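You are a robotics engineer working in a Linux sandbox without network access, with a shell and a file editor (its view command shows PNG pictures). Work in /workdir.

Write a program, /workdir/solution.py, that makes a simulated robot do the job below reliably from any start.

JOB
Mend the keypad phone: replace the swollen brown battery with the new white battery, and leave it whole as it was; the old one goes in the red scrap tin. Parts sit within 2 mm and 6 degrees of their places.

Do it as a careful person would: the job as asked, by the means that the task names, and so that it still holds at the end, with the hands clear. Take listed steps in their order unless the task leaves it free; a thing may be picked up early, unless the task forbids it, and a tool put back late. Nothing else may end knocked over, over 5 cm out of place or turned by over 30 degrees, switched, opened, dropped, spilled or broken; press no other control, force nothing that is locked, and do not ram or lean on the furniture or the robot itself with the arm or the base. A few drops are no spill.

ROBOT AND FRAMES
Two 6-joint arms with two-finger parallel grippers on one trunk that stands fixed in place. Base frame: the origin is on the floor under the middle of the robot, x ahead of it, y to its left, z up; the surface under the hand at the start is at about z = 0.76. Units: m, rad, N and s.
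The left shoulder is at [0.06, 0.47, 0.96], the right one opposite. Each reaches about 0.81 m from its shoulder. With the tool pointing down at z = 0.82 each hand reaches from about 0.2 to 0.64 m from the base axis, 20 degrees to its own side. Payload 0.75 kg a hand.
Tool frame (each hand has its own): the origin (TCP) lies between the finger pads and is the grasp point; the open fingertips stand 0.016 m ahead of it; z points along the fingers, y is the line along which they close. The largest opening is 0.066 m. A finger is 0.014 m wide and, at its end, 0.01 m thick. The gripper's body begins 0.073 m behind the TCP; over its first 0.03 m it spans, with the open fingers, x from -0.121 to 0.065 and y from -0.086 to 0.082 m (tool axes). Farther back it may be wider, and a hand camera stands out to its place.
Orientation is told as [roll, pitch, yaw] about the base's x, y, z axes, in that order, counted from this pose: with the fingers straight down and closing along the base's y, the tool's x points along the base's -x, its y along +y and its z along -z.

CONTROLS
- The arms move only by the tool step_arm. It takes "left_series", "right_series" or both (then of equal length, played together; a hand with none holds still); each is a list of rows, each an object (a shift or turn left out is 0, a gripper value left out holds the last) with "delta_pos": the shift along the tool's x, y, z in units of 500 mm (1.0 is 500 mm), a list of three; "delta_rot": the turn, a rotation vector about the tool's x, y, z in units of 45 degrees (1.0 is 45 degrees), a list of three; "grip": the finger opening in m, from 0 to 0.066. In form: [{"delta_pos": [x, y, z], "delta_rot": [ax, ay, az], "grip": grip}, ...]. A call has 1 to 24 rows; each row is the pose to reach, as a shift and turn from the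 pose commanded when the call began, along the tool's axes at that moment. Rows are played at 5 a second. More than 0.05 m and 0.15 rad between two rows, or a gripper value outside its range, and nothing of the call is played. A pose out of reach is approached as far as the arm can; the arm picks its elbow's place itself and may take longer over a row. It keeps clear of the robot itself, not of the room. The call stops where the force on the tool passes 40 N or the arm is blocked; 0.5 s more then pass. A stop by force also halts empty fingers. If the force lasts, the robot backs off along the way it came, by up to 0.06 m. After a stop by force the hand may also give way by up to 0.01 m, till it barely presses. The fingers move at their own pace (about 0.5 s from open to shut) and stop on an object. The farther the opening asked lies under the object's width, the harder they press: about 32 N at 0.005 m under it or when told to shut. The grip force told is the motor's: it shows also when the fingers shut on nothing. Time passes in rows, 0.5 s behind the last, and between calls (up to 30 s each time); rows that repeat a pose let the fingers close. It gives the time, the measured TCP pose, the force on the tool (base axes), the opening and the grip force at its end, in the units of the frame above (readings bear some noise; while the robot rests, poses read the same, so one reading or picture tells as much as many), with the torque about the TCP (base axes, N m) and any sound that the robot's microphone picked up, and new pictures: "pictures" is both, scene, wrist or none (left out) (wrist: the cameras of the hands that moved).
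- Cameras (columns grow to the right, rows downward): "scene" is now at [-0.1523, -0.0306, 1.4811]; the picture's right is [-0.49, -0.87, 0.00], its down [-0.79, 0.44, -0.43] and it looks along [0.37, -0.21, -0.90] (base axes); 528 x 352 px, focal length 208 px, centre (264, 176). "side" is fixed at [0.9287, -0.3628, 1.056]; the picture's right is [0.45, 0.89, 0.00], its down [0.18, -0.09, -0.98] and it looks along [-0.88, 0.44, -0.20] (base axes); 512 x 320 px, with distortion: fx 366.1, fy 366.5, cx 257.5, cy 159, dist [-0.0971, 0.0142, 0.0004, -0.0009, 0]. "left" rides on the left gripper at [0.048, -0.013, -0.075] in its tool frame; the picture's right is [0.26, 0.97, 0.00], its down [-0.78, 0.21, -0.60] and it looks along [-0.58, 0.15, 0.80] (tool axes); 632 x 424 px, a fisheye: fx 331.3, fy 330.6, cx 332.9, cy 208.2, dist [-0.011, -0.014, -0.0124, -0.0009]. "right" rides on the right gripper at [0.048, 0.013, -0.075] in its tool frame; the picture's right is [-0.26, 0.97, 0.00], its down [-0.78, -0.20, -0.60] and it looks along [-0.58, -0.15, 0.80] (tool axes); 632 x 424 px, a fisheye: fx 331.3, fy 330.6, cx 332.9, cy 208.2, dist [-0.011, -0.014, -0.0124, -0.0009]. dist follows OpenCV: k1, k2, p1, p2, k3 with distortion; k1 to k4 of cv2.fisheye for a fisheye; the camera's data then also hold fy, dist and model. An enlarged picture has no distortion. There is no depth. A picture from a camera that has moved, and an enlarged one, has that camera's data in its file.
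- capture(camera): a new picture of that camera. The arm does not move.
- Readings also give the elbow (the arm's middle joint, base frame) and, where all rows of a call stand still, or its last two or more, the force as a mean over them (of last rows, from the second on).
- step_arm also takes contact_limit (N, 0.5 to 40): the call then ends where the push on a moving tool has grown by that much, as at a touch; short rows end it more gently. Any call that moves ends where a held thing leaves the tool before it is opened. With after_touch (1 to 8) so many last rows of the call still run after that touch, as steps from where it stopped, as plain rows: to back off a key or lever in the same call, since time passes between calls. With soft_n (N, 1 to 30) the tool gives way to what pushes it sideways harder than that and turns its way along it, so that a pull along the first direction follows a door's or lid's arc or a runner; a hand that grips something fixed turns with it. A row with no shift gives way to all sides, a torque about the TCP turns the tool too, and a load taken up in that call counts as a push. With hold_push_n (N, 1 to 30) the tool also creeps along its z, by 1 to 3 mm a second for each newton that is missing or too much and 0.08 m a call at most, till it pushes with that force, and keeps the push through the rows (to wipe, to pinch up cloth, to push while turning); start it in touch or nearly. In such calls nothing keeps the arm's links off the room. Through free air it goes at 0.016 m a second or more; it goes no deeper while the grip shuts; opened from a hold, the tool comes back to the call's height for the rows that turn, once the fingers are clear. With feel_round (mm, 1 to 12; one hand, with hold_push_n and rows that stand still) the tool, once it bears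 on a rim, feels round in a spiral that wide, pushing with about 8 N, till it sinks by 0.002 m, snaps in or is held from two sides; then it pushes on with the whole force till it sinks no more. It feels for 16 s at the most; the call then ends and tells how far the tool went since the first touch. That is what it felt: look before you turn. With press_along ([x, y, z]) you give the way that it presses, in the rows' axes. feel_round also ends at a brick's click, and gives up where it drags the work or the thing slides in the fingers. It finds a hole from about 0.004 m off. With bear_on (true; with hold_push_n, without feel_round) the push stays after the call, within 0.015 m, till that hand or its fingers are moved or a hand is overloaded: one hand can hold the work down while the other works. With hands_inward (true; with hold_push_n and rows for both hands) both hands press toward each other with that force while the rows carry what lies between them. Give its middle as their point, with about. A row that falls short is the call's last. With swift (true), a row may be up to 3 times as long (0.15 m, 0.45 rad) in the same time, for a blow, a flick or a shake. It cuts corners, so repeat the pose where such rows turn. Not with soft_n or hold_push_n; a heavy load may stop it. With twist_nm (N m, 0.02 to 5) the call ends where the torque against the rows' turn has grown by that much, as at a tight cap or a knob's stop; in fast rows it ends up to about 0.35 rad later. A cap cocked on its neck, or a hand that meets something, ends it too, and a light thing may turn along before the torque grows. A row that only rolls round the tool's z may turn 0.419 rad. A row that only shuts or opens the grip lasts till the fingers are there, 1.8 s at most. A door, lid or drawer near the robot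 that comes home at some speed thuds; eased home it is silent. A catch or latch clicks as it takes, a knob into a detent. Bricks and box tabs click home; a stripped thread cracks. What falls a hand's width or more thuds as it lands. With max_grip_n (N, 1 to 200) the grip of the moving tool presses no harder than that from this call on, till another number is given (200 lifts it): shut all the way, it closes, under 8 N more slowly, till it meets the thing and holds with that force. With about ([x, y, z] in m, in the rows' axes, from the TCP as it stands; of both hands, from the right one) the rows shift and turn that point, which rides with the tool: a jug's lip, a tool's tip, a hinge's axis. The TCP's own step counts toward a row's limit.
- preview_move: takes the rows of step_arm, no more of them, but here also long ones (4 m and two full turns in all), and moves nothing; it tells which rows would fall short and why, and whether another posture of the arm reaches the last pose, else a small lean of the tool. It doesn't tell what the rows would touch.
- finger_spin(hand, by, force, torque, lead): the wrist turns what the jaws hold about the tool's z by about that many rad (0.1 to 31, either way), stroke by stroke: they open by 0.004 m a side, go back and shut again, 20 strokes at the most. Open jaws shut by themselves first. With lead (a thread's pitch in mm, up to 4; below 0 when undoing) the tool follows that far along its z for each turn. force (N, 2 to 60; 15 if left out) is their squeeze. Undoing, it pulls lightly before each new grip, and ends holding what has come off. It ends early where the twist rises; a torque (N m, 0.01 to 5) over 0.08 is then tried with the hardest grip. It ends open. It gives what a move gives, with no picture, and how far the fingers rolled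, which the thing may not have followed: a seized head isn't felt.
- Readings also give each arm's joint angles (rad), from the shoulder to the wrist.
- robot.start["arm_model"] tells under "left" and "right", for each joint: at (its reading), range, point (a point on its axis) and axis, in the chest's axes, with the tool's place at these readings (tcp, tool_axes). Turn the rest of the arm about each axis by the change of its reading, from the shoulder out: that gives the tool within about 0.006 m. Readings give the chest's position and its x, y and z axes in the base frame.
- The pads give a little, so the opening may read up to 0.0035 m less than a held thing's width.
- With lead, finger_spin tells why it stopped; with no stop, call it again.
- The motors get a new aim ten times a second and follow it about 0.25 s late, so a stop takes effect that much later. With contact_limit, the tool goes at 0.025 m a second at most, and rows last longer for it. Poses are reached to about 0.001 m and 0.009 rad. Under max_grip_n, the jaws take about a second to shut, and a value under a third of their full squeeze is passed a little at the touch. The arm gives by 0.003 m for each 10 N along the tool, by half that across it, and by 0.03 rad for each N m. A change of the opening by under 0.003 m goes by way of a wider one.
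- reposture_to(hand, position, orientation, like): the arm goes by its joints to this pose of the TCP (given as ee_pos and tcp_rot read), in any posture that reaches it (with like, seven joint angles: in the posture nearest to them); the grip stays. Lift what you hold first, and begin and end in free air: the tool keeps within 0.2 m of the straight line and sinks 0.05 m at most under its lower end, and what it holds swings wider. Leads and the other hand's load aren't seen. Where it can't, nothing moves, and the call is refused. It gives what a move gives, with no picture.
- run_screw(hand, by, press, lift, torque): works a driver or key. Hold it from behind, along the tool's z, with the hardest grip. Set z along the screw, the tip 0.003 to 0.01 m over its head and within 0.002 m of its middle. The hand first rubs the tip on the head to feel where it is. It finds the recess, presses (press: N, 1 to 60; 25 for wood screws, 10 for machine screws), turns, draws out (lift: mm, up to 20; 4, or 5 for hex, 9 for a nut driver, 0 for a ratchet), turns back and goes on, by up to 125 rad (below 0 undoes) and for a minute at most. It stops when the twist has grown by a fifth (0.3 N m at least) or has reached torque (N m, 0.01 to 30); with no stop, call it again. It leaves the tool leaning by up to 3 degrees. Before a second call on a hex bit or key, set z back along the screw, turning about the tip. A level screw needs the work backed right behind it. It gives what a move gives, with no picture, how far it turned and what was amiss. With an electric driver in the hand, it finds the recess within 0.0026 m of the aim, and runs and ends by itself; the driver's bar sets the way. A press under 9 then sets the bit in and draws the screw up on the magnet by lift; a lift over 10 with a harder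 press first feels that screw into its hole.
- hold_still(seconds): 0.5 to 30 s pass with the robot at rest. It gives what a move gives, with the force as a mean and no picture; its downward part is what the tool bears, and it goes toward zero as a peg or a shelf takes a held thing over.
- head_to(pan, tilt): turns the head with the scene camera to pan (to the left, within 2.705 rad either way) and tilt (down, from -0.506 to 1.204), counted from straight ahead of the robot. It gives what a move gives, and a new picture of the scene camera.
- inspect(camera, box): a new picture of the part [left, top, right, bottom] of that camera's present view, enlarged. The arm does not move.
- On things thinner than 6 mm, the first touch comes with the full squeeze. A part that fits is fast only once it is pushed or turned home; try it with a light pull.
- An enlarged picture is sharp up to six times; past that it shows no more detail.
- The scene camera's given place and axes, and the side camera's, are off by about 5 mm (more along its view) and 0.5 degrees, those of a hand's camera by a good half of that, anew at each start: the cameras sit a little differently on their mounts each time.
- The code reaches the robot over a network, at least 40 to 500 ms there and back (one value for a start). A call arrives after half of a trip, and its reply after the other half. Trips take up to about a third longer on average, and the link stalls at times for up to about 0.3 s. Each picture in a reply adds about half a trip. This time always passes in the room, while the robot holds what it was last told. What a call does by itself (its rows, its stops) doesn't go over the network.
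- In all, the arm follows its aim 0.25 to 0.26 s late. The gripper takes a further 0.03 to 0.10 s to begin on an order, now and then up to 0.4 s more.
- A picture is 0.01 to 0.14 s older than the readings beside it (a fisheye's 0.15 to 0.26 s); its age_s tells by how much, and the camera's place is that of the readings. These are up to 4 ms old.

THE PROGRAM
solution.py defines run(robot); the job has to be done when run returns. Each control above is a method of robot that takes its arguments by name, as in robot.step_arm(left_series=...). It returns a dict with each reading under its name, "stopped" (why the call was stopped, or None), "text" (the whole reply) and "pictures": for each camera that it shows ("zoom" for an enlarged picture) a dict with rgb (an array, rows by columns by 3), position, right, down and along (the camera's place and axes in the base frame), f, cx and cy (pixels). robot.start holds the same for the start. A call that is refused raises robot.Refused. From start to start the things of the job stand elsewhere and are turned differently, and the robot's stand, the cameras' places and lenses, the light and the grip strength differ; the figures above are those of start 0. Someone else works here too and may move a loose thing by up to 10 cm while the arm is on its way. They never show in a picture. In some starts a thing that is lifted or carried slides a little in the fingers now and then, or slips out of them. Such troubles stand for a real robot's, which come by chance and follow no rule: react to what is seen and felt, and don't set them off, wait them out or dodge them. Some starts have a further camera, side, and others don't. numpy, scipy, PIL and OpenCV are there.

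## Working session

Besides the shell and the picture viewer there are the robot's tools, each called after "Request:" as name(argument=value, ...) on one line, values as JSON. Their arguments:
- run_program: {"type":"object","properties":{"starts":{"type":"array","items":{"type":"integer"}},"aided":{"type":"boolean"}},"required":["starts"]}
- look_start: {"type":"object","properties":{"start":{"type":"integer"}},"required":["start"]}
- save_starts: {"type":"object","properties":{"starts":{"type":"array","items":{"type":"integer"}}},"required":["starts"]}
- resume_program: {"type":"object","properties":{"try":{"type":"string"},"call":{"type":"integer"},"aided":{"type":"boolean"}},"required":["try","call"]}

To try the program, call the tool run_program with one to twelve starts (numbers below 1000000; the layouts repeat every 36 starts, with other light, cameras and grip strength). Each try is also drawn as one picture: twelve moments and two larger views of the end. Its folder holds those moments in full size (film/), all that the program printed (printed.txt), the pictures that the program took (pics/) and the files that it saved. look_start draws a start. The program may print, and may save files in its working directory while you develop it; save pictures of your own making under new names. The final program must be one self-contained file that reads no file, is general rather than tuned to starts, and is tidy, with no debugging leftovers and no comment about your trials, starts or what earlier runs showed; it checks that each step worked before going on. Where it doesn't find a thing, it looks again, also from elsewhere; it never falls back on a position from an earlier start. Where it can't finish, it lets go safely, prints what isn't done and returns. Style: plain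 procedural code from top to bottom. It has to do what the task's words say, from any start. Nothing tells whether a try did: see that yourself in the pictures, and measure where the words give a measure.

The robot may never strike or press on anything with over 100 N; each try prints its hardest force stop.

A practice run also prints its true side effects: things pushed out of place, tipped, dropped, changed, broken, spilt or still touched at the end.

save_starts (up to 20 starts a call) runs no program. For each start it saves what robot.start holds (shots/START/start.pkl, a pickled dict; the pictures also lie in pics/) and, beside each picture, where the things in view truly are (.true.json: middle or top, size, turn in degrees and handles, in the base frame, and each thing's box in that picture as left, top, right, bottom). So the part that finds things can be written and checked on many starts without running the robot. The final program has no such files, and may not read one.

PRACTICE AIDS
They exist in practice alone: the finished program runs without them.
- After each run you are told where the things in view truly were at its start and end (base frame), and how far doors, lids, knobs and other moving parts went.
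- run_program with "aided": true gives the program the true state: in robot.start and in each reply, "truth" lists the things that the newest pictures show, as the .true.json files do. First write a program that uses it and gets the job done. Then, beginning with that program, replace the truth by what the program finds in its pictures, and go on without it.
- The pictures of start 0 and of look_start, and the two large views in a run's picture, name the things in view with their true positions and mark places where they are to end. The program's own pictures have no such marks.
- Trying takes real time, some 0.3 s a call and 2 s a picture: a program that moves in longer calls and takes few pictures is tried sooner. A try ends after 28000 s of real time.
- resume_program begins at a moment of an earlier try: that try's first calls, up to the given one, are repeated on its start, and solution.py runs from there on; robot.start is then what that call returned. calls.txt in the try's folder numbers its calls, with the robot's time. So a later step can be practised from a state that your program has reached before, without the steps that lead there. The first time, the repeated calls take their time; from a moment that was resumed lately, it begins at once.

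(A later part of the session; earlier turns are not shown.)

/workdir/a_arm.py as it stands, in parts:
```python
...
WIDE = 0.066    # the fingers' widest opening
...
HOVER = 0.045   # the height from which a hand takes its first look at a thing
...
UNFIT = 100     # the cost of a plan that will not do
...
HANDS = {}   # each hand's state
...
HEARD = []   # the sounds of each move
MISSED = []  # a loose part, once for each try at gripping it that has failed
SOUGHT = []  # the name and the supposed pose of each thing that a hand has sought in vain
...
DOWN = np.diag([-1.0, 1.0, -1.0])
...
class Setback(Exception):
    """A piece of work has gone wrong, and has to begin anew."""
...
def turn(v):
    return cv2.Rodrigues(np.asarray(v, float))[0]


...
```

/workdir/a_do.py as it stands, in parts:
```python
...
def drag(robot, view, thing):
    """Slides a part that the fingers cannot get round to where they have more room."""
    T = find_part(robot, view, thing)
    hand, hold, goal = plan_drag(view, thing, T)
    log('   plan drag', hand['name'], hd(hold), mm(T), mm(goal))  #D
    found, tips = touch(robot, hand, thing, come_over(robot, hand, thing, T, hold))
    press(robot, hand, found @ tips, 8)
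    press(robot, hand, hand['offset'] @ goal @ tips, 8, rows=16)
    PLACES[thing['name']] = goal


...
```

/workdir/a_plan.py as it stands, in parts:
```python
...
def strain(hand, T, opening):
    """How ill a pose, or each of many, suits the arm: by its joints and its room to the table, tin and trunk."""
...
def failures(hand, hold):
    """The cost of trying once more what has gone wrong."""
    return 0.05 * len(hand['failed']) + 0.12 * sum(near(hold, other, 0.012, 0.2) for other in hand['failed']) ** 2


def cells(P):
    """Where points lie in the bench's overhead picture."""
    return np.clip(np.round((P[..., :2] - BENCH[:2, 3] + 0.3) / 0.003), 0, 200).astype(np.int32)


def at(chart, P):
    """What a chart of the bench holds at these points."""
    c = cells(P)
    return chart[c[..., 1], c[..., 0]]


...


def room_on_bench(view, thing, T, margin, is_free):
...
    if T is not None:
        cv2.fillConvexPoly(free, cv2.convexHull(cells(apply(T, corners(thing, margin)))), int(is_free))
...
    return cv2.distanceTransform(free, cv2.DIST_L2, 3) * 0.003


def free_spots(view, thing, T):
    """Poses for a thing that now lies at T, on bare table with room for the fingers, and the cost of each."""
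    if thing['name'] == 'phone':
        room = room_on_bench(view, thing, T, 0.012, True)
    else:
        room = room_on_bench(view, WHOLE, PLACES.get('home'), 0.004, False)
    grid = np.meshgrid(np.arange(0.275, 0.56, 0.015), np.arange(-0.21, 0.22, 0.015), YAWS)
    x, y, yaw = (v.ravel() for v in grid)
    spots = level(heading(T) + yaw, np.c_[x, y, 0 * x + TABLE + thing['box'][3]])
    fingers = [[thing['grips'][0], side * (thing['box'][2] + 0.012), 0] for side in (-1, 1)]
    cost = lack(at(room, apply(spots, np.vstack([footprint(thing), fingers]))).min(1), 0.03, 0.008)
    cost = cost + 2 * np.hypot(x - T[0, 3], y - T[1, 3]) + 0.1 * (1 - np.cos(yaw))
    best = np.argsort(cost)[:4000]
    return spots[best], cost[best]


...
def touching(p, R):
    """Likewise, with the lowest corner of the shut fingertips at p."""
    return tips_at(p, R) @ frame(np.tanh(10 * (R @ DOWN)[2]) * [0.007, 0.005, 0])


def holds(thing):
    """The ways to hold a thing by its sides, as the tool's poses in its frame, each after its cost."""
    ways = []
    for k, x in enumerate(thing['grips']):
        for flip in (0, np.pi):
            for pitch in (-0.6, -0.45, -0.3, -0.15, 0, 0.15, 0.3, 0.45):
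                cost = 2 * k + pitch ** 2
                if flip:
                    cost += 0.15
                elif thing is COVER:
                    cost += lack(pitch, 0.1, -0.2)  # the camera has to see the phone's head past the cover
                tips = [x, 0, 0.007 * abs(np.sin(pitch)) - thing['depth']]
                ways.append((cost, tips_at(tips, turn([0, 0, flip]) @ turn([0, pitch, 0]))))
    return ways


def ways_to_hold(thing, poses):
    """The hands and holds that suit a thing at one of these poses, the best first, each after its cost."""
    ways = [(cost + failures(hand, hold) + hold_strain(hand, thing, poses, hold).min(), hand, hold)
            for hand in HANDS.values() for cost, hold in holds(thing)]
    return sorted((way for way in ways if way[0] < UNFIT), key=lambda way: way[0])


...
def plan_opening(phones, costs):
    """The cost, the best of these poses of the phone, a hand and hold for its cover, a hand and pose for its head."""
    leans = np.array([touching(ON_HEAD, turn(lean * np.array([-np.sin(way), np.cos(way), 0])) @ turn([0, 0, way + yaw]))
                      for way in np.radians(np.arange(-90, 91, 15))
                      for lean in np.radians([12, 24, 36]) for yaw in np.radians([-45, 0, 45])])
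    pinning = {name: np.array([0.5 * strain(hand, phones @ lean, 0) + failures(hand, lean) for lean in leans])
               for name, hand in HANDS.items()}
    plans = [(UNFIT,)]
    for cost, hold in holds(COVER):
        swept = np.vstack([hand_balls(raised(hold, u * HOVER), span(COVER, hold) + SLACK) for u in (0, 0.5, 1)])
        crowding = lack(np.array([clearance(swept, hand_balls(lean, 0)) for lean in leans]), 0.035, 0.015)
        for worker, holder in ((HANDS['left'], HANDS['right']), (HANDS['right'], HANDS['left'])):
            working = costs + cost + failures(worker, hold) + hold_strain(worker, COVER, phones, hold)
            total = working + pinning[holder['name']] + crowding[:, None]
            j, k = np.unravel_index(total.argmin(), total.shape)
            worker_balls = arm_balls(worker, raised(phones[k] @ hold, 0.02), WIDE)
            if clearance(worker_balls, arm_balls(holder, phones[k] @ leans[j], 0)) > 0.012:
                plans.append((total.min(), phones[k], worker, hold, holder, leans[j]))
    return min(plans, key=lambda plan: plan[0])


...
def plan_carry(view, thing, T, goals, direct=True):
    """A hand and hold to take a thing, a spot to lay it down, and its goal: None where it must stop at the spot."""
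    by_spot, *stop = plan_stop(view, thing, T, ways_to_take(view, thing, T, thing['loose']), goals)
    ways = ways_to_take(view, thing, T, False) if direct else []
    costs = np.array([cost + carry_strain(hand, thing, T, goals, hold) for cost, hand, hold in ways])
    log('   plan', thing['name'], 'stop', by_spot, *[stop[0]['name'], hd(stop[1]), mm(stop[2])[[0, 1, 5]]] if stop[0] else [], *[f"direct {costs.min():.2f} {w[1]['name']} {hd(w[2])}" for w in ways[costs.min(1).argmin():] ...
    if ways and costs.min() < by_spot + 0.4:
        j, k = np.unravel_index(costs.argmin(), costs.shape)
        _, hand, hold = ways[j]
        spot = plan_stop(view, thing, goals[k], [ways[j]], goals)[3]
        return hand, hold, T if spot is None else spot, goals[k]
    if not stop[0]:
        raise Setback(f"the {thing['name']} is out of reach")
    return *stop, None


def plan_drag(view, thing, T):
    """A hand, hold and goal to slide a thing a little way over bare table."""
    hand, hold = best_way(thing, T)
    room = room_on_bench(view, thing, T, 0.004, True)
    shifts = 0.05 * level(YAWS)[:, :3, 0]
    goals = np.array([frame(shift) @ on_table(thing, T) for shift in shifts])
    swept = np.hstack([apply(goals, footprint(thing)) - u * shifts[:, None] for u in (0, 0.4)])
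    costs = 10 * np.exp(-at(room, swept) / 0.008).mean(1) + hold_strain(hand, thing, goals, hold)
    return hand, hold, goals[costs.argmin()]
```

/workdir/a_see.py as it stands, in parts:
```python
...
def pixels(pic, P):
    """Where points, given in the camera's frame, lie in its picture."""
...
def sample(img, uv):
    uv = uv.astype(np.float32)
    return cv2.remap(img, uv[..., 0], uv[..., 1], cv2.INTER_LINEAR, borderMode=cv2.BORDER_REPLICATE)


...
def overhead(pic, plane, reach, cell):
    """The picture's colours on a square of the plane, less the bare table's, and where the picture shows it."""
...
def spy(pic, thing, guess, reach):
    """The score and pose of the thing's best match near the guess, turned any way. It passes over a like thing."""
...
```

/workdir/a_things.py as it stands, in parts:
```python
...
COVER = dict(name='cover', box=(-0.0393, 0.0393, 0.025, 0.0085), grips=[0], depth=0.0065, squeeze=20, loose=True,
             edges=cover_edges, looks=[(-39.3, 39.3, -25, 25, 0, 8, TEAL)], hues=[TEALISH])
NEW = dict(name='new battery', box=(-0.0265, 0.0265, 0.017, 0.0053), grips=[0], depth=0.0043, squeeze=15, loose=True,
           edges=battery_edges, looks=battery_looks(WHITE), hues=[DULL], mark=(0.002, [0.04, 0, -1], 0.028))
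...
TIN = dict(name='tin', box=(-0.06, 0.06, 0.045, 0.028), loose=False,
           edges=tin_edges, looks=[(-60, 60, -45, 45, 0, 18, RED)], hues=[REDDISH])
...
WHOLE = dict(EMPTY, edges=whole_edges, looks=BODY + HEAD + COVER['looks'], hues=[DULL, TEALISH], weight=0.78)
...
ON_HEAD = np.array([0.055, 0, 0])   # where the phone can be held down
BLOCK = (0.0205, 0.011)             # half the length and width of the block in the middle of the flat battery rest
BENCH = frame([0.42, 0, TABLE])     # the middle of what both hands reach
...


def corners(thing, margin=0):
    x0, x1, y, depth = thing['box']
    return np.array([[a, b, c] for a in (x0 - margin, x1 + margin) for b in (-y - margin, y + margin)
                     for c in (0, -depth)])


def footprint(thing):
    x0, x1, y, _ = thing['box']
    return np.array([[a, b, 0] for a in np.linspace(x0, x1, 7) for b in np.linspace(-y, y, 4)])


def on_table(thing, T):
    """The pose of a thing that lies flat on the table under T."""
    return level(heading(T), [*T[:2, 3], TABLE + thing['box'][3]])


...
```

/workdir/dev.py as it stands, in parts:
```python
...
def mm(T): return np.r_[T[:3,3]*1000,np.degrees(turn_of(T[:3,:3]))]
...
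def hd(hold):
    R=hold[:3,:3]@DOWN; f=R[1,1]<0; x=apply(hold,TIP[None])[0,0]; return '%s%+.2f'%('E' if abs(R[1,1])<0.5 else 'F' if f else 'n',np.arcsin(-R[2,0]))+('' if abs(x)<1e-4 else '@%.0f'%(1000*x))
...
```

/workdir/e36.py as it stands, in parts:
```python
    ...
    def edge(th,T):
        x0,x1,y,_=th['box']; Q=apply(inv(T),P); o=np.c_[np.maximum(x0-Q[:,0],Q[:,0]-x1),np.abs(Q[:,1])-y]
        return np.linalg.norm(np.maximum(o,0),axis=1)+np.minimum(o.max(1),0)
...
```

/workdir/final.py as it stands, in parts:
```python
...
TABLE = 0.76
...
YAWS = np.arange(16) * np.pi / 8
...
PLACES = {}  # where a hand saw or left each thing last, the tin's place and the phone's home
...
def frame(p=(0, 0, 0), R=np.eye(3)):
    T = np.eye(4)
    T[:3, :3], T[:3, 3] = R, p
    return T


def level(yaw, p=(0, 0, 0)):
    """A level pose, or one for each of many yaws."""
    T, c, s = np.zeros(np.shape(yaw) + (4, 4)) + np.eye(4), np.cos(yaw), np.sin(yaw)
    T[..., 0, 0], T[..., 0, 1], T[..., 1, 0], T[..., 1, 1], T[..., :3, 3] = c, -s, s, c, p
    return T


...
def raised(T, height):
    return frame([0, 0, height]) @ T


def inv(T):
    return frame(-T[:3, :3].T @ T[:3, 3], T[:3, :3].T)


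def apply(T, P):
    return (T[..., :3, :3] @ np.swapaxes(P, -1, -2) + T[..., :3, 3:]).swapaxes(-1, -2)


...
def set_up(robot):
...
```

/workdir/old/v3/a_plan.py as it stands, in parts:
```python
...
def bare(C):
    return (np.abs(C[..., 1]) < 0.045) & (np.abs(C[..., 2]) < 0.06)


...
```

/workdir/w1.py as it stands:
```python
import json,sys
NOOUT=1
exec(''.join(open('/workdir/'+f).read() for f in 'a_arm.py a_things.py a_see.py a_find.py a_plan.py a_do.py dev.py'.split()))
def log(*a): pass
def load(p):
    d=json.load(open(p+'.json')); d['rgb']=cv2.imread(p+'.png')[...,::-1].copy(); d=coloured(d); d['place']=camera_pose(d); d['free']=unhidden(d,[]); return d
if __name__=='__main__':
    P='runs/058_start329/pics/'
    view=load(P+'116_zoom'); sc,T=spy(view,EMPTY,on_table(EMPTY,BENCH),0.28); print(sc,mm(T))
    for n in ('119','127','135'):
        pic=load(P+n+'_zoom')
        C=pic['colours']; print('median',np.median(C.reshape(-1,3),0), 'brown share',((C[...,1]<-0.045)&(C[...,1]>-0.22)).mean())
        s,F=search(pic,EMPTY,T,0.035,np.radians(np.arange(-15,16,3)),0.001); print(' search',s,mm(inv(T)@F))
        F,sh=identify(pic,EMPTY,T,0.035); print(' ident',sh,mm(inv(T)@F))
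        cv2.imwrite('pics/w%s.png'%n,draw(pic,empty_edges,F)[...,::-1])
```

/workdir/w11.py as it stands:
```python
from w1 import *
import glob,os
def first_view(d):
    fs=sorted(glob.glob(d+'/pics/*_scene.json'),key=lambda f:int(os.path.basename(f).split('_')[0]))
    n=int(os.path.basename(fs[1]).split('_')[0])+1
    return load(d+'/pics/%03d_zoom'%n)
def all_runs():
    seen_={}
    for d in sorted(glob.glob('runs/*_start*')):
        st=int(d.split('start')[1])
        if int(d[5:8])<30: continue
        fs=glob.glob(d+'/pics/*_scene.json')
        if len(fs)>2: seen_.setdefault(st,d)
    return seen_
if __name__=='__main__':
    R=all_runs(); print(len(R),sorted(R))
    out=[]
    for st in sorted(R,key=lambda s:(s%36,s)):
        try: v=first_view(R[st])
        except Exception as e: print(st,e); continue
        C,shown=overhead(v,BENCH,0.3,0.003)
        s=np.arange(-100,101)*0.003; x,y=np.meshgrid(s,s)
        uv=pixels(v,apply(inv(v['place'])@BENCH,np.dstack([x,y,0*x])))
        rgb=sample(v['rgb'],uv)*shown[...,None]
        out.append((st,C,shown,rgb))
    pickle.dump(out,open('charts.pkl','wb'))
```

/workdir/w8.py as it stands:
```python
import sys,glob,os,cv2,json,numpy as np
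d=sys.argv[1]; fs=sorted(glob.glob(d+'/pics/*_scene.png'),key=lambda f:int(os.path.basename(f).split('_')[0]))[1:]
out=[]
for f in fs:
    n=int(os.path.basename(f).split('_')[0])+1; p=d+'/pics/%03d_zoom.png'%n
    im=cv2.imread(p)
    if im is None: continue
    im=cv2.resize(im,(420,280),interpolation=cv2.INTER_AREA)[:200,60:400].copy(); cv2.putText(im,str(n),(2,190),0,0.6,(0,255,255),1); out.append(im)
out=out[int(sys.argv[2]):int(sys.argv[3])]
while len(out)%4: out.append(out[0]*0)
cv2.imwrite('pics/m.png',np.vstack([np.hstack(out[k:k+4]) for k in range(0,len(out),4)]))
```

View /workdir/pics/m.png

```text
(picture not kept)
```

```bash
cd /workdir && export OMP_NUM_THREADS=1 && mkdir -p old/v12pre && cp a_*.py old/v12pre/ && python3 - <<'EOF'
s=open('a_plan.py').read()
old=s[s.index('def room_on_bench'):s.index('def free_spots')]
new='''def off_table(view, depth):
    """A chart of the floor around the browner table, as it shows at this depth. It takes in the legs and a margin."""
    C, shown = overhead(view, raised(BENCH, -depth), 0.3, 0.003)
    grey = cv2.blur(C[..., 1], (3, 3)) > np.percentile(C[shown & bare(C), 1], 20) + 0.033
    regions = cv2.connectedComponents(np.pad(grey | ~shown, 1, constant_values=True).astype(np.uint8))[1]
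    floor = (regions == regions[0, 0])[1:-1, 1:-1].astype(np.uint8)
    disc = cv2.getStructuringElement(cv2.MORPH_ELLIPSE, (25, 25))
    return cv2.distanceTransform(1 - cv2.morphologyEx(floor, cv2.MORPH_CLOSE, disc), cv2.DIST_L2, 3) < 3


def room_on_bench(view, thing, T, margin, is_free):
    """A chart of the distance to the nearest thing or edge. The place of a thing at T counts as free or as taken."""
    free = bare(overhead(view, BENCH, 0.3, 0.003)[0]).astype(np.uint8)
    if T is not None:
        cv2.fillConvexPoly(free, cv2.convexHull(cells(apply(T, corners(thing, margin)))), int(is_free))
    free[off_table(view, 0) | off_table(view, THICKNESS)] = 0
    return cv2.distanceTransform(free, cv2.DIST_L2, 3) * 0.003


'''
open('a_plan.py','w').write(s.replace(old,new))
s=open('a_things.py').read()
s=s.replace("BENCH = frame([0.42, 0, TABLE])     # the middle of what both hands reach\n","BENCH = frame([0.42, 0, TABLE])     # the middle of what both hands reach\nTHICKNESS = 0.045                   # of the table's top\n")
open('a_things.py','w').write(s)
EOF
cat > w14.py <<'EOF'
from w11 import *
R=all_runs(); ims=[]
lay=eval(sys.argv[1])
for st in sorted(R,key=lambda s:(s%36,s)):
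    if not lay(st): continue
    v=first_view(R[st])
    s=np.arange(-100,101)*0.003; x,y=np.meshgrid(s,s)
    uv=pixels(v,apply(inv(v['place'])@BENCH,np.dstack([x,y,0*x])))
    im=np.clip(sample(v['rgb'],uv)*1.5,0,255).astype(np.uint8)[...,::-1].copy()
    room=room_on_bench(v,None,None,0,0)
    b=room>0
    im[b]=(0.7*im[b]+0.3*np.array([0,255,0])).astype(np.uint8)
    a=np.ascontiguousarray(im.transpose(1,0,2)[::-1,::-1][15:175]); cv2.putText(a,'%d/%d'%(st,st%36),(2,14),0,0.5,(0,255,255),1)
    ims.append(a)
while len(ims)%8: ims.append(ims[0]*0)
cv2.imwrite('pics/m.png',np.vstack([np.hstack(ims[j:j+8]) for j in range(0,len(ims),8)]))
EOF
python3 w14.py 'lambda s: True'
```

```text
(no output)
```

View /workdir/pics/m.png

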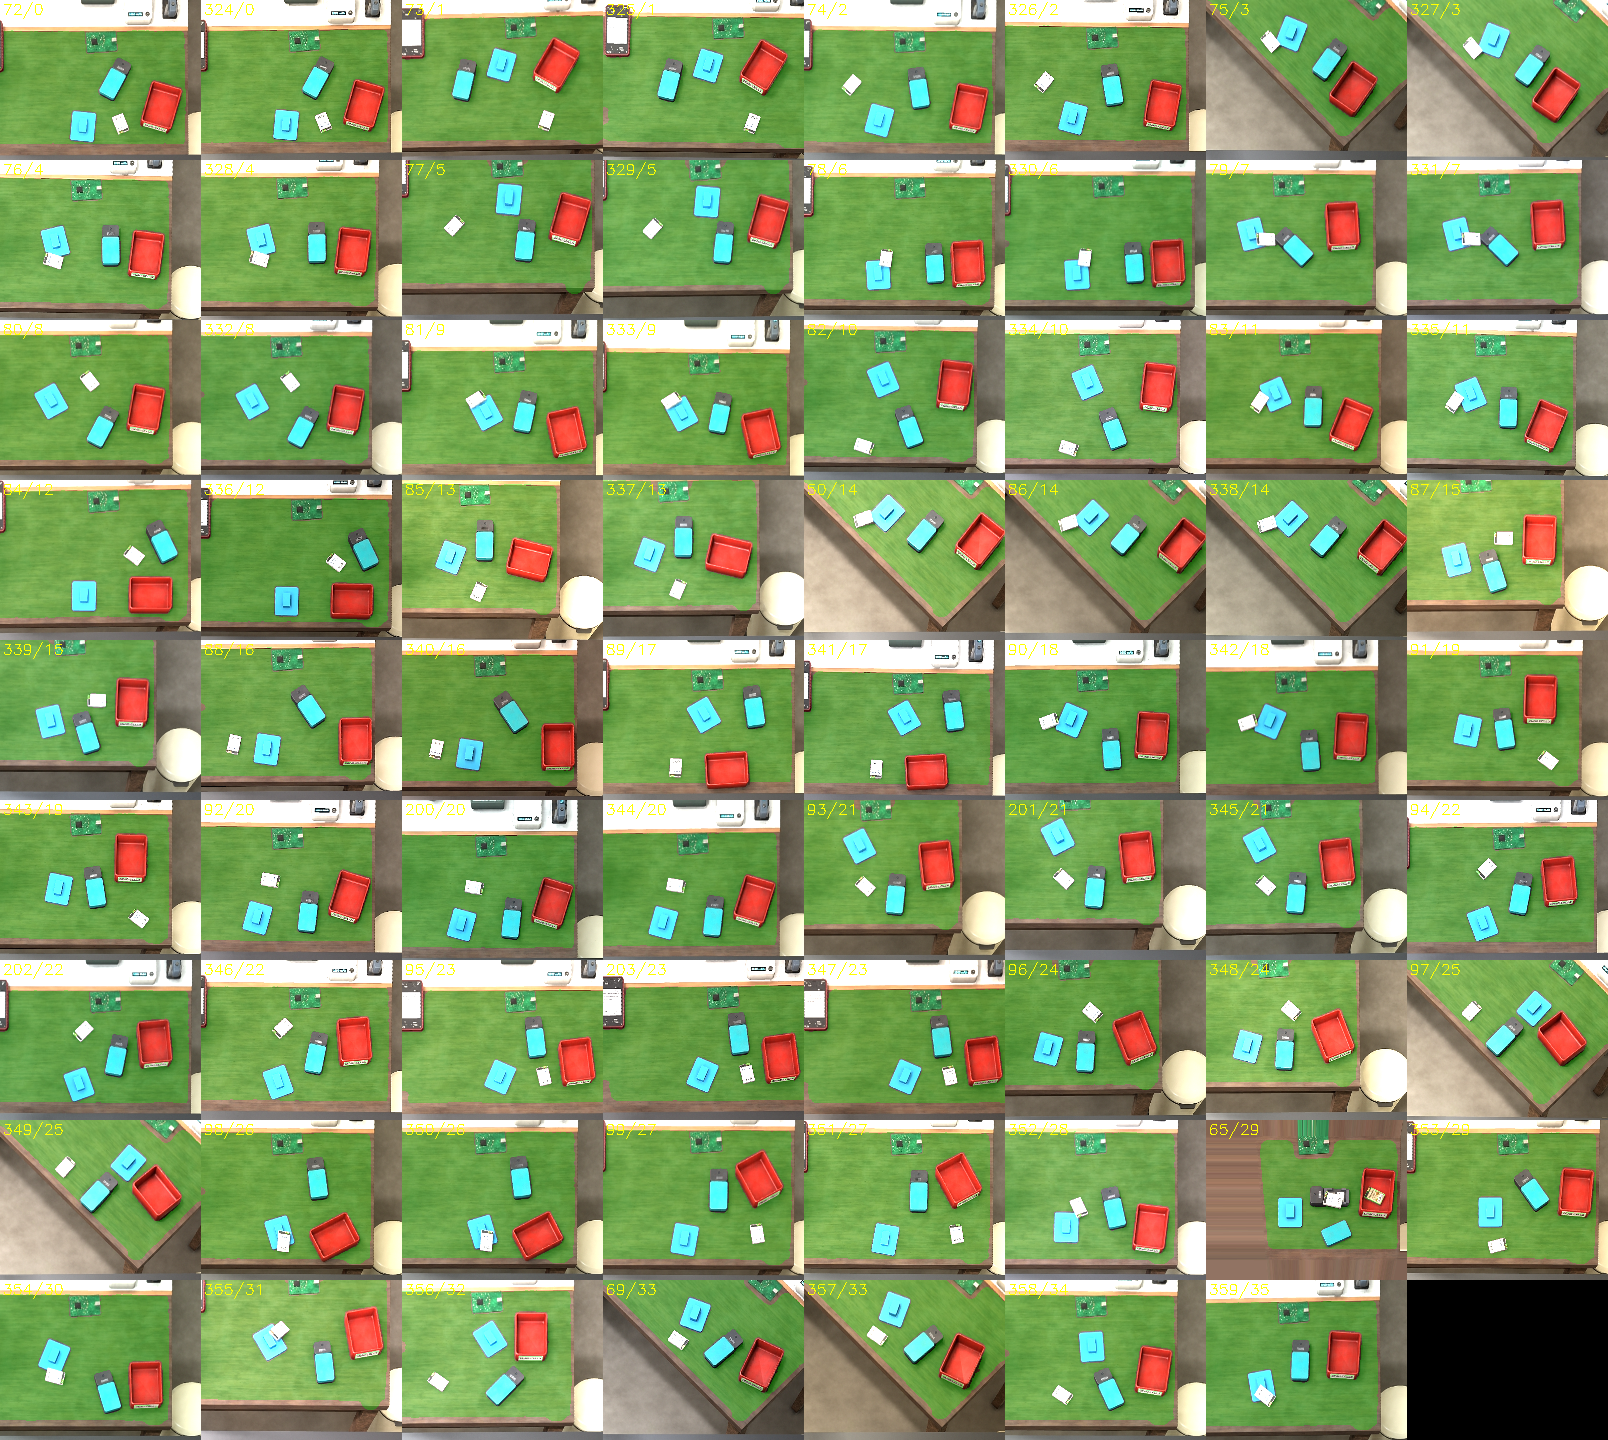

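```bash
cd /workdir && export OMP_NUM_THREADS=1 && cut -c1-170 runs/069_start350/out.txt | grep -v "close \|spy\|eye \|seen " | head -90 | tail -62; python3 w8.py runs/069_start350 0 12
```

```text
   plan old battery stop 2.067 right n-0.30 [ 455.  -165.   117.1] direct 1.77 right n-0.15
   lag 0.008 10.444 [-2.6, -3.4, 7.7]
scrap_old_battery call 83
      truth black keypad phone [0.454, -0.021, 0.768] 74.0 0
      truth new white battery [0.302, 0.05, 0.771] -5.0 16
      truth teal battery cover [0.528, -0.143, 0.764] 98.0 0
      truth swollen brown battery [0.312, -0.097, 0.767] 28.0 0
      truth red scrap tin [0.312, -0.098, 0.774] 117.0 0
fit_new_battery call 88
      truth black keypad phone [0.454, -0.021, 0.768] 74.0 0
      truth new white battery [0.302, 0.05, 0.771] -5.0 16
      truth teal battery cover [0.528, -0.143, 0.764] 98.0 0
      truth swollen brown battery [0.312, -0.097, 0.767] 28.0 0
      truth red scrap tin [0.312, -0.098, 0.774] 117.0 0
   plan new battery stop 0.891 left n-0.00 [290. 135.  84.] direct 0.24 right n-0.30
   seated [ 1.69  2.22  4.24  0.14 -0.6   0.38]
   seated [-1.43 -0.06  0.59  0.28 -0.84  0.21]
fit_new_battery call 127
      truth black keypad phone [0.454, -0.019, 0.768] 74.0 0
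      truth new white battery [0.449, -0.038, 0.77] 74.0 0
      truth teal battery cover [0.528, -0.143, 0.764] 98.0 0
      truth swollen brown battery [0.312, -0.097, 0.767] 28.0 0
      truth red scrap tin [0.312, -0.098, 0.774] 117.0 0
   sits [ 0.6  -0.04 -0.02  0.25 -0.75  0.03] 0.842 1.0
close_phone call 136
      truth black keypad phone [0.454, -0.019, 0.768] 74.0 0
      truth new white battery [0.449, -0.038, 0.77] 74.0 0
      truth teal battery cover [0.528, -0.143, 0.764] 98.0 0
      truth swollen brown battery [0.312, -0.097, 0.767] 28.0 0
      truth red scrap tin [0.312, -0.098, 0.774] 117.0 0
   plan cover stop 2.287 right F+0.30 [ 455.   -165.     97.03] direct 1.38 right F+0.30
SETBACK the cover is too far off for the right arm
close_phone call 145
      truth black keypad phone [0.454, -0.019, 0.768] 74.0 0
      truth new white battery [0.449, -0.038, 0.77] 74.0 0
      truth teal battery cover [0.581, -0.126, 0.764] 98.0 0
      truth swollen brown battery [0.312, -0.097, 0.767] 28.0 0
      truth red scrap tin [0.312, -0.098, 0.774] 117.0 0
   plan cover stop 50.0
SETBACK the cover is out of reach
close_phone call 150
      truth black keypad phone [0.454, -0.019, 0.768] 74.0 0
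      truth new white battery [0.449, -0.038, 0.77] 74.0 0
      truth teal battery cover [0.581, -0.126, 0.764] 98.0 0
      truth swollen brown battery [0.312, -0.097, 0.767] 28.0 0
      truth red scrap tin [0.312, -0.098, 0.774] 117.0 0
   plan cover stop 50.0
SETBACK the cover is out of reach
close_phone call 152
      truth black keypad phone [0.454, -0.019, 0.768] 74.0 0
      truth new white battery [0.449, -0.038, 0.77] 74.0 0
      truth teal battery cover [0.581, -0.126, 0.764] 98.0 0
      truth swollen brown battery [0.312, -0.097, 0.767] 28.0 0
      truth red scrap tin [0.312, -0.098, 0.774] 117.0 0
   plan cover stop 50.0
SETBACK the cover is out of reach
close_phone call 154
      truth black keypad phone [0.454, -0.019, 0.768] 74.0 0
      truth new white battery [0.449, -0.038, 0.77] 74.0 0
      truth teal battery cover [0.581, -0.126, 0.764] 98.0 0
      truth swollen brown battery [0.312, -0.097, 0.767] 28.0 0
      truth red scrap tin [0.312, -0.098, 0.774] 117.0 0
```

View /workdir/pics/m.png

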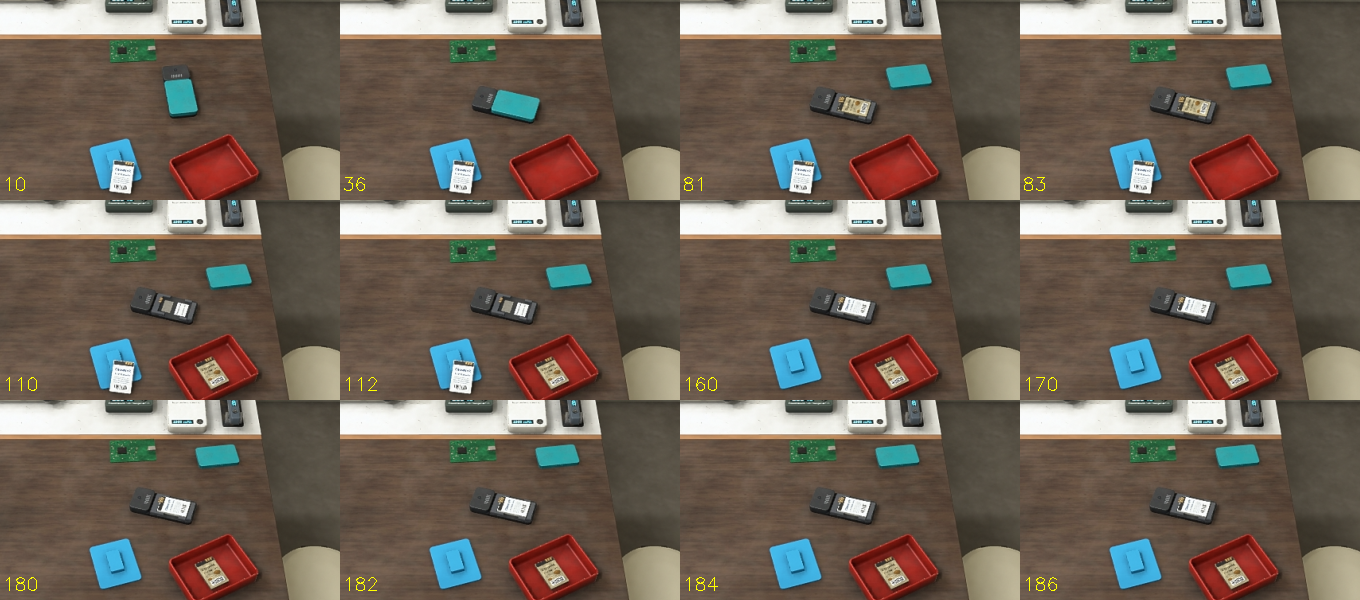

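```bash
cd /workdir && export OMP_NUM_THREADS=1 && cat > w15.py <<'EOF'
import glob,re,numpy as np
for d in sorted(glob.glob('runs/*_start*')):
    try: L=open(d+'/out.txt').read().split('\n')
    except Exception: continue
    blocks=[]
    for l in L:
        m=re.match(r'(\w+) call (\d+)',l)
        if m: blocks.append(dict(step=m[1],t={},sb=[]))
        m=re.match(r'\s+truth (.*) \[(.*)\] (\S+) (\S+)',l)
        if m and blocks: blocks[-1]['t'][m[1].split()[-1]+m[1][0]]=np.array(eval(m[2])+(float(m[3]),))
        if l.startswith('SETBACK') and blocks: blocks[-1]['sb'].append(l[8:])
    for a,b in zip(blocks,blocks[1:]):
        if any('not where' in s or 'too far off' in s or 'otherwise' in s for s in a['sb']):
            for k in a['t']:
                if k in b['t']:
                    e=b['t'][k]-a['t'][k]
                    if np.hypot(*e[:2])>0.02: print(d[5:],a['step'],k,a['t'][k][:2],'->',b['t'][k][:2],'%.0f mm'%(1000*np.hypot(*e[:2])),'turn',e[3],'|',a['sb'][0][:30])
EOF
python3 w15.py | cut -c1-150
cat > w16.py <<'EOF'
from w1 import *
class R: start=pickle.load(open('runs/069_start350/log.pkl','rb'))[0][2]
set_up(R); PLACES['tin']=frame([2,0,TABLE])
for thing in (COVER,NEW,WHOLE):
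    print(thing['name'],'yaws of 16 with a hold')
    for x in np.arange(0.66,0.47,-0.03):
        print('%.2f'%x,' '.join('%2d'%sum(bool(ways_to_hold(thing,on_table(thing,level(a,[x,y,0])))) for a in YAWS) for y in np.arange(0.24,-0.25,-0.04)))
EOF
python3 w16.py
```

```text
031_start1 open_phone covert [ 0.303 -0.01 ] -> [ 0.36  -0.044] 66 mm turn 0.0 | the cover is not where it was
032_start0 close_phone covert [0.407 0.062] -> [0.463 0.108] 72 mm turn 1.0 | the cover is not where it was
032_start5 fit_new_battery batteryn [0.473 0.147] -> [0.408 0.143] 65 mm turn 0.0 | the new battery is not where i
033_start12 fit_new_battery phoneb [ 0.461 -0.195] -> [ 0.476 -0.168] 31 mm turn -5.0 | the new battery is not where i
033_start12 fit_new_battery batteryn [ 0.452 -0.134] -> [ 0.462 -0.099] 36 mm turn 2.0 | the new battery is not where i
034_start2 fit_new_battery batteryn [ 0.262 -0.026] -> [ 0.262 -0.086] 60 mm turn 0.0 | the new battery is not where i
036_start24 fit_new_battery batteryn [0.515 0.035] -> [0.576 0.023] 62 mm turn 0.0 | the new battery is not where i
037_start13 fit_new_battery batteryn [0.335 0.11 ] -> [0.36  0.202] 95 mm turn 36.0 | the phone is not where it was
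037_start13 fit_new_battery batteryn [0.36  0.202] -> [0.41  0.288] 99 mm turn 0.0 | the new battery is not where i
037_start17 fit_new_battery batteryn [0.287 0.084] -> [0.304 0.151] 69 mm turn 0.0 | the new battery is not where i
037_start27 close_phone covert [ 0.345 -0.176] -> [ 0.327 -0.099] 79 mm turn 12.0 | the cover is not where it was
037_start35 scrap_old_battery batterys [0.319 0.023] -> [ 0.319 -0.074] 97 mm turn 0.0 | the old battery is not where i
038_start36 fit_new_battery batteryn [ 0.302 -0.066] -> [ 0.235 -0.112] 81 mm turn 1.0 | the new battery is not where i
038_start47 fit_new_battery batteryn [0.422 0.146] -> [0.354 0.158] 69 mm turn 32.0 | the new battery is not where i
038_start49 close_phone covert [0.343 0.179] -> [0.364 0.277] 100 mm turn 0.0 | the cover is not where it was
038_start66 close_phone covert [0.304 0.096] -> [0.293 0.044] 53 mm turn -8.0 | the cover is not where it was
039_start13 close_phone covert [ 0.324 -0.022] -> [ 0.342 -0.09 ] 70 mm turn -6.0 | the cover is not where it was
041_start38 fit_new_battery batteryn [0.415 0.163] -> [0.35  0.218] 85 mm turn 0.0 | the new battery is not where i
041_start45 close_phone covert [ 0.446 -0.139] -> [ 0.48  -0.219] 87 mm turn 11.0 | the cover is not where it was
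041_start51 fit_new_battery batteryn [ 0.333 -0.063] -> [ 0.355 -0.131] 71 mm turn 0.0 | the new battery is not where i
041_start52 close_phone phoneb [ 0.419 -0.013] -> [ 0.316 -0.024] 104 mm turn -1.0 | the phone is not where it was
041_start52 close_phone batteryn [ 0.42  -0.033] -> [ 0.316 -0.044] 105 mm turn -1.0 | the phone is not where it was
041_start52 close_phone covert [0.468 0.119] -> [ 0.316 -0.043] 222 mm turn 3.0 | the phone is not where it was
046_start54 fit_new_battery batteryn [0.42  0.157] -> [0.445 0.218] 66 mm turn -19.0 | the new battery is not where i
046_start56 fit_new_battery batteryn [0.422 0.09 ] -> [0.505 0.121] 89 mm turn 0.0 | the new battery is not where i
046_start62 scrap_old_battery batterys [ 0.39  -0.067] -> [ 0.425 -0.142] 83 mm turn 0.0 | the old battery is not where i
046_start67 fit_new_battery batteryn [0.503 0.062] -> [ 0.559 -0.018] 98 mm turn -9.0 | the new battery is not where i
048_start50 close_phone covert [ 0.354 -0.075] -> [ 0.311 -0.123] 64 mm turn -2.0 | the cover is not where it was
048_start79 close_phone covert [0.289 0.073] -> [ 0.282 -0.017] 90 mm turn 0.0 | the cover is not where it was
048_start81 close_phone covert [0.276 0.056] -> [0.311 0.129] 81 mm turn 18.0 | the cover is not where it was
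049_start90 close_phone covert [0.288 0.132] -> [0.318 0.212] 85 mm turn 2.0 | the cover is not where it was
057_start200 fit_new_battery batteryn [0.422 0.09 ] -> [0.473 0.114] 56 mm turn 0.0 | the new battery is not where i
057_start93 fit_new_battery batteryn [0.405 0.08 ] -> [0.448 0.134] 69 mm turn 0.0 | the new battery is not where i
057_start97 scrap_old_battery batterys [ 0.414 -0.098] -> [ 0.54 -0.21] 169 mm turn -1.0 | the tin is not where it was
069_start349 fit_new_battery batteryn [0.529 0.103] -> [0.569 0.013] 98 mm turn 0.0 | the new battery is not where i
069_start350 close_phone covert [ 0.528 -0.143] -> [ 0.581 -0.126] 56 mm turn 0.0 | the cover is too far off for t
cover yaws of 16 with a hold
0.66  9  6  3  2  0  0  0  0  0  2  3  7  9
0.63 14  9  8  6  2  0  0  0  2  6  8  9 14
0.60 16 14 12  8  6  2  0  2  6  8 12 14 16
0.57 16 16 14 12  9  6  4  6  9 12 14 16 16
0.54 16 16 16 16 12  9  7 10 12 16 16 16 16
0.51 16 16 16 16 14 12 13 13 14 16 16 16 16
0.48 16 16 16 16 16 15 14 15 16 16 16 16 16
new battery yaws of 16 with a hold
0.66 10  8  6  4  0  0  0  0  0  4  6 10 10
0.63 14 10 10  8  4  0  0  0  4  8 10 10 14
0.60 16 14 12  8  8  4  0  4  8  8 12 14 16
0.57 16 16 14 12 10  8  6  8 10 12 14 16 16
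0.54 16 16 16 16 12 12 12 12 12 16 16 16 16
0.51 16 16 16 16 14 16 16 16 14 16 16 16 16
0.48 16 16 16 16 16 16 16 16 16 16 16 16 16
phone yaws of 16 with a hold
0.66 10  8  7  4  3  2  0  2  3  4  7  8 10
0.63 13 11  9  7  4  3  4  3  4  7  9 11 13
0.60 16 14 12 10  7  5  6  5  7 10 12 14 16
0.57 16 16 15 12 11 11  7 11 11 12 15 16 16
0.54 16 16 16 16 14 13 15 13 14 16 16 16 16
0.51 16 16 16 16 15 15 16 15 15 16 16 16 16
0.48 16 16 16 16 16 16 16 16 16 16 16 16 16
```

```bash
cd /workdir && export OMP_NUM_THREADS=1 && python3 - <<'EOF'
s=open('a_plan.py').read()
s=s.replace('''def holds(thing):
''','''def leaning(p, ways):
    """Such poses that lean more or less toward each of these ways."""
    return np.array([touching(p, turn(lean * np.array([-np.sin(way), np.cos(way), 0])) @ turn([0, 0, way + yaw]))
                     for way in ways for lean in np.radians([12, 24, 36]) for yaw in np.radians([-45, 0, 45])])


def holds(thing):
''')
a=s.index("    leans = np.array([touching(ON_HEAD"); b=s.index("    pinning = {")
s=s[:a]+"    leans = leaning(ON_HEAD, np.radians(np.arange(-90, 91, 15)))\n"+s[b:]
s=s.replace('''    if not stop[0]:
        raise Setback(f"the {thing['name']} is out of reach")
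''','''    if not stop[0]:
        MISSED[:] = [thing] * 2 * thing['loose']
        raise Setback(f"the {thing['name']} is out of reach")
''')
a=s.index('def plan_drag')
s=s[:a]+'''def plan_drag(view, thing, T):
    """A hand, its pose on a thing, and a goal a little way over bare table at which the thing is easier to grip."""
    room = room_on_bench(view, thing, T, 0.004, True)
    shifts = 0.05 * level(YAWS)[:, :3, 0]
    goals = np.array([frame(shift) @ on_table(thing, T) for shift in shifts])
    swept = np.hstack([apply(goals, footprint(thing)) - u * shifts[:, None] for u in (0, 0.4)])
    costs = 10 * np.exp(-at(room, swept) / 0.008).mean(1) + 5 * np.linalg.norm(goals[:, :2, 3] - BENCH[:2, 3], axis=1)
    goal = goals[np.argmin(costs + [min([2] + [way[0] for way in ways_to_hold(thing, goal)]) for goal in goals])]
    leans, plans = leaning([0, 0, 0], YAWS), []
    for hand in HANDS.values():
        costs = np.max([strain(hand, raised(T @ leans, HOVER), WIDE), *strain(hand, [[T], [goal]] @ leans, 0)], 0)
        costs += 2 * (1 + leans[:, 2, 2]) + [failures(hand, lean) for lean in leans]
        plans.append((costs.min(), hand, leans[costs.argmin()], goal))
    cost, *plan = min(plans, key=lambda plan: plan[0])
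    if cost > UNFIT:
        raise Setback(f"no finger reaches the {thing['name']}")
    return plan
'''
open('a_plan.py','w').write(s)
s=open('a_do.py').read()
s=s.replace('"""Slides a part that the fingers cannot get round to where they have more room."""','"""Slides a part that the fingers cannot reach or get round to where they can."""')
s=s.replace("log('   plan drag', hand['name'], hd(hold), mm(T), mm(goal))","log('   plan drag', hand['name'], mm(hold @ frame(R=DOWN))[3:], mm(T), mm(goal))")
open('a_do.py','w').write(s)
s=open('a_arm.py').read()
s=s.replace("MISSED = []  # a loose part, once for each try at gripping it that has failed","MISSED = []  # a loose part, once for each try at gripping it that has failed; twice calls for sliding it")
open('a_arm.py','w').write(s)
EOF
cat > w17.py <<'EOF'
from w1 import *
import time
class R: start=pickle.load(open('runs/069_start350/log.pkl','rb'))[0][2]
set_up(R); view=load('runs/069_start350/pics/180_zoom'); PLACES['tin']=spy(view,TIN,on_table(TIN,BENCH),0.28)[1]
T=spy(view,COVER,on_table(COVER,BENCH),0.28)[1]; t=time.time(); hand,lean,goal=plan_drag(view,COVER,T); print(time.time()-t,hand['name'],mm(T),mm(lean@frame(R=DOWN)),mm(goal),strain(hand,T@lean,0),len(ways_to_hold(COVER,goal)))
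PLACES['tin']=frame([2,0,TABLE]); leans=leaning([0,0,0],YAWS)
print('best finger strain')
for x in list(np.arange(0.69,0.50,-0.03))+[0.27,0.24,0.21,0.18]:
    print('%.2f'%x,' '.join('%5.1f'%min(99,min(np.maximum(strain(h,raised(frame([x,y,TABLE+0.005])@leans,HOVER),WIDE),strain(h,frame([x,y,TABLE+0.005])@leans,0)).min() for h in HANDS.values())) for y in np.arange(0.28,-0.29,-0.04)))
for thing in (COVER,NEW):
  for x in (0.27,0.24,0.21,0.18):
        print('%.2f'%x,' '.join('%2d'%sum(bool(ways_to_hold(thing,on_table(thing,level(a,[x,y,0])))) for a in YAWS) for y in np.arange(0.28,-0.29,-0.04)))
EOF
python3 w17.py; cat mke.sh; cat e39.py; cat e36.py; sed -n 1,200p dev.py | grep -n "def " 
```

```text
0.2857363224029541 right [ 588.61 -130.58  768.5     0.      0.     99.  ] [ -0.84  -1.64  18.05 -24.94   4.96  66.46] [ 538.61 -130.58  768.5     0.      0.     99.  ] 0.03253157761851626 6
best finger strain
0.69   0.5   0.7   1.0  99.0  99.0  99.0  99.0  99.0  99.0  99.0  99.0  99.0   1.0   0.7   0.5
0.66   0.1   0.3   0.5   0.8   1.5  99.0  99.0  99.0  99.0  99.0   1.4   0.7   0.5   0.2   0.0
0.63   0.0   0.0   0.1   0.5   0.6   1.3  99.0  99.0  99.0   1.3   0.6   0.4   0.1   0.0   0.0
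0.60   0.0   0.0   0.0   0.0   0.3   0.6   1.2  99.0   1.2   0.6   0.3   0.0   0.0   0.0   0.0
0.57   0.0   0.0   0.0   0.0   0.0   0.3   0.6   1.3   0.6   0.2   0.0   0.0   0.0   0.0   0.0
0.54   0.0   0.0   0.0   0.0   0.0   0.0   0.3   0.7   0.3   0.0   0.0   0.0   0.0   0.0   0.0
0.51   0.0   0.0   0.0   0.0   0.0   0.0   0.0   0.5   0.0   0.0   0.0   0.0   0.0   0.0   0.0
0.27   0.0   0.0   0.0   0.0   0.0   0.0   0.0   0.0   0.0   0.0   0.0   0.0   0.0   0.0   0.0
0.24   0.0   0.0   0.0   0.0   0.0   0.0   0.0   0.0   0.0   0.0   0.0   0.0   0.0   0.0   0.0
0.21   0.2   0.2   0.2   0.2   0.2   0.2   0.2   0.2   0.2   0.2   0.2   0.2   0.2   0.2   0.2
0.18  99.0  99.0  99.0  99.0  99.0  99.0  99.0  99.0  99.0  99.0  99.0  99.0  99.0  99.0  99.0
0.27 16 16 16 16 16 16 16 16 16 16 16 16 16 16 16
0.24 16 16 16 16 16 16 16 16 16 16 16 16 16 16 16
0.21  6  6  6  6  6  6  6  6  6  6  6  6  6  6  6
0.18  1  1  1  1  1  1  1  1  1  1  1  1  1  1  1
0.27 16 16 16 16 16 16 16 16 16 16 16 16 16 16 16
0.24 16 16 16 16 16 16 16 16 16 16 16 16 16 16 16
0.21  8  8  8  8 10 10 10 10 10 10 10  8  8  8  8
0.18  2  2  2  2  2  2  2  2  2  2  2  2  2  2  2
#!/bin/sh
cd /workdir; cat a_arm.py a_things.py a_see.py a_find.py a_plan.py a_do.py dev.py rs.py $1 > solution.py; python3 -m py_compile solution.py
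def run(robot):
    rec,old,S=restore(robot,'069_start357',108); h=HANDS['left']
    try:
        log(robot.start['text'][:400])
        pic=hand_picture(rec,h,apply(h['pose']@h['held'],corners(NEW,0.015))); cv2.imwrite('a.png',pic['rgb'][...,::-1])
        log([t for t in rec.truth.values() if 'white' in t['name']])
        r=rec.capture(camera='side') if 'side' in old[0][2]['pictures'] else None
        if r:
            lens=r['pictures']['side']; pic=zoom(rec,'side',lens,apply(inv(camera_pose(lens))@h['pose']@h['held'],corners(NEW,0.03))); cv2.imwrite('b.png',pic['rgb'][...,::-1])
        release(rec,h)
        pic=hand_picture(rec,h,apply(PLACES['new battery'],corners(NEW,0.03))); cv2.imwrite('c.png',pic['rgb'][...,::-1])
        log([t for t in rec.truth.values() if 'white' in t['name']])
    finally: dump()
# practice only: lets go of the load near an edge of the phone or the tin, to exercise the recovery
true_carry=carry; DROPS=[]; RNG=[]; STEP=['']
def carry(robot,hand,goal):
    if not RNG: RNG.append(np.random.default_rng(int(np.sum(robot.start['pictures']['scene']['rgb'][::7,::7]))))
    rng=RNG[0]; key=(STEP[0],hand['load']['name'])
    if key in DROPS or rng.random()>{'phone':0.15,'cover':0.5}.get(key[1],0.85): return true_carry(robot,hand,goal)
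    global move
    true_move=move; us=np.linspace(0.03,1,40)
    P=np.array([((1-u)*hand['pose']+u*goal@hand['hold'])@hand['held'] for u in us])[:,:3,3]
    def edge(th,T):
        x0,x1,y,_=th['box']; Q=apply(inv(T),P); o=np.c_[np.maximum(x0-Q[:,0],Q[:,0]-x1),np.abs(Q[:,1])-y]
        return np.linalg.norm(np.maximum(o,0),axis=1)+np.minimum(o.max(1),0)
    d=np.minimum(np.abs(edge(TIN,PLACES['tin'])-0.005),np.abs(edge(WHOLE,PLACES['phone'])-0.003))
    w=np.exp(-(d/0.015)**2)+0.03; u=rng.choice(us,p=w/w.sum())
    def part(robot,hand,goals,step):
        true_move(robot,hand,[goals[0],between(goals[0],goals[1],u)],step)
    move=part
    try: true_carry(robot,hand,goal)
    finally: move=true_move
    DROPS.append(key); log('letgo',hand['load']['name'],u)
    set_grip(robot,hand,span(hand['load'],hand['hold'])+0.008)
    raise Setback('practice drop')
true_carry_out=carry_out
def carry_out(robot,step):
    STEP[0]=step.__name__
    return true_carry_out(robot,step)
7:def log(*a): print(*[round(float(v),3) if isinstance(v,(float,np.floating)) else v for v in a],file=OUT,flush=True)
8:def pack(pic): return dict({k:v for k,v in pic.items() if k not in('colours','free','rgb')},png=cv2.imencode('.png',pic['rgb'])[1])
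9:def unpack(pic): return dict(pic,rgb=cv2.imdecode(pic['png'],1))
11:    def __init__(s,robot): s.r=robot; s.start=robot.start; s.Refused=robot.Refused; LOG.append(('start',{},robot.start,{})); s.truth={t['name']:t for t in robot.start.get('truth',[])}
12:    def __getattr__(s,n):
14:        def g(**k):
26:def extra(r): return ' | '.join(l for l in r['text'].split('\n') if not l.startswith(KEEP))
27:def true_frame(robot,name,z):
29:def mm(T): return np.r_[T[:3,3]*1000,np.degrees(turn_of(T[:3,:3]))]
30:def tip_in(hand,T): return mm(inv(T)@hand['pose']@frame(TIP,DOWN))
31:def draw(pic,edges,T,k=1,im=None):
38:def model_name(thing): return next((k for k in('COVER','NEW','OLD','TIN','EMPTY','WITH_OLD','WITH_NEW','WHOLE') if globals()[k] is thing),'other')
39:def seen(pic,edges,guess,T,share):
45:def dump():
47:def hd(hold):
51:    def run(robot):
```

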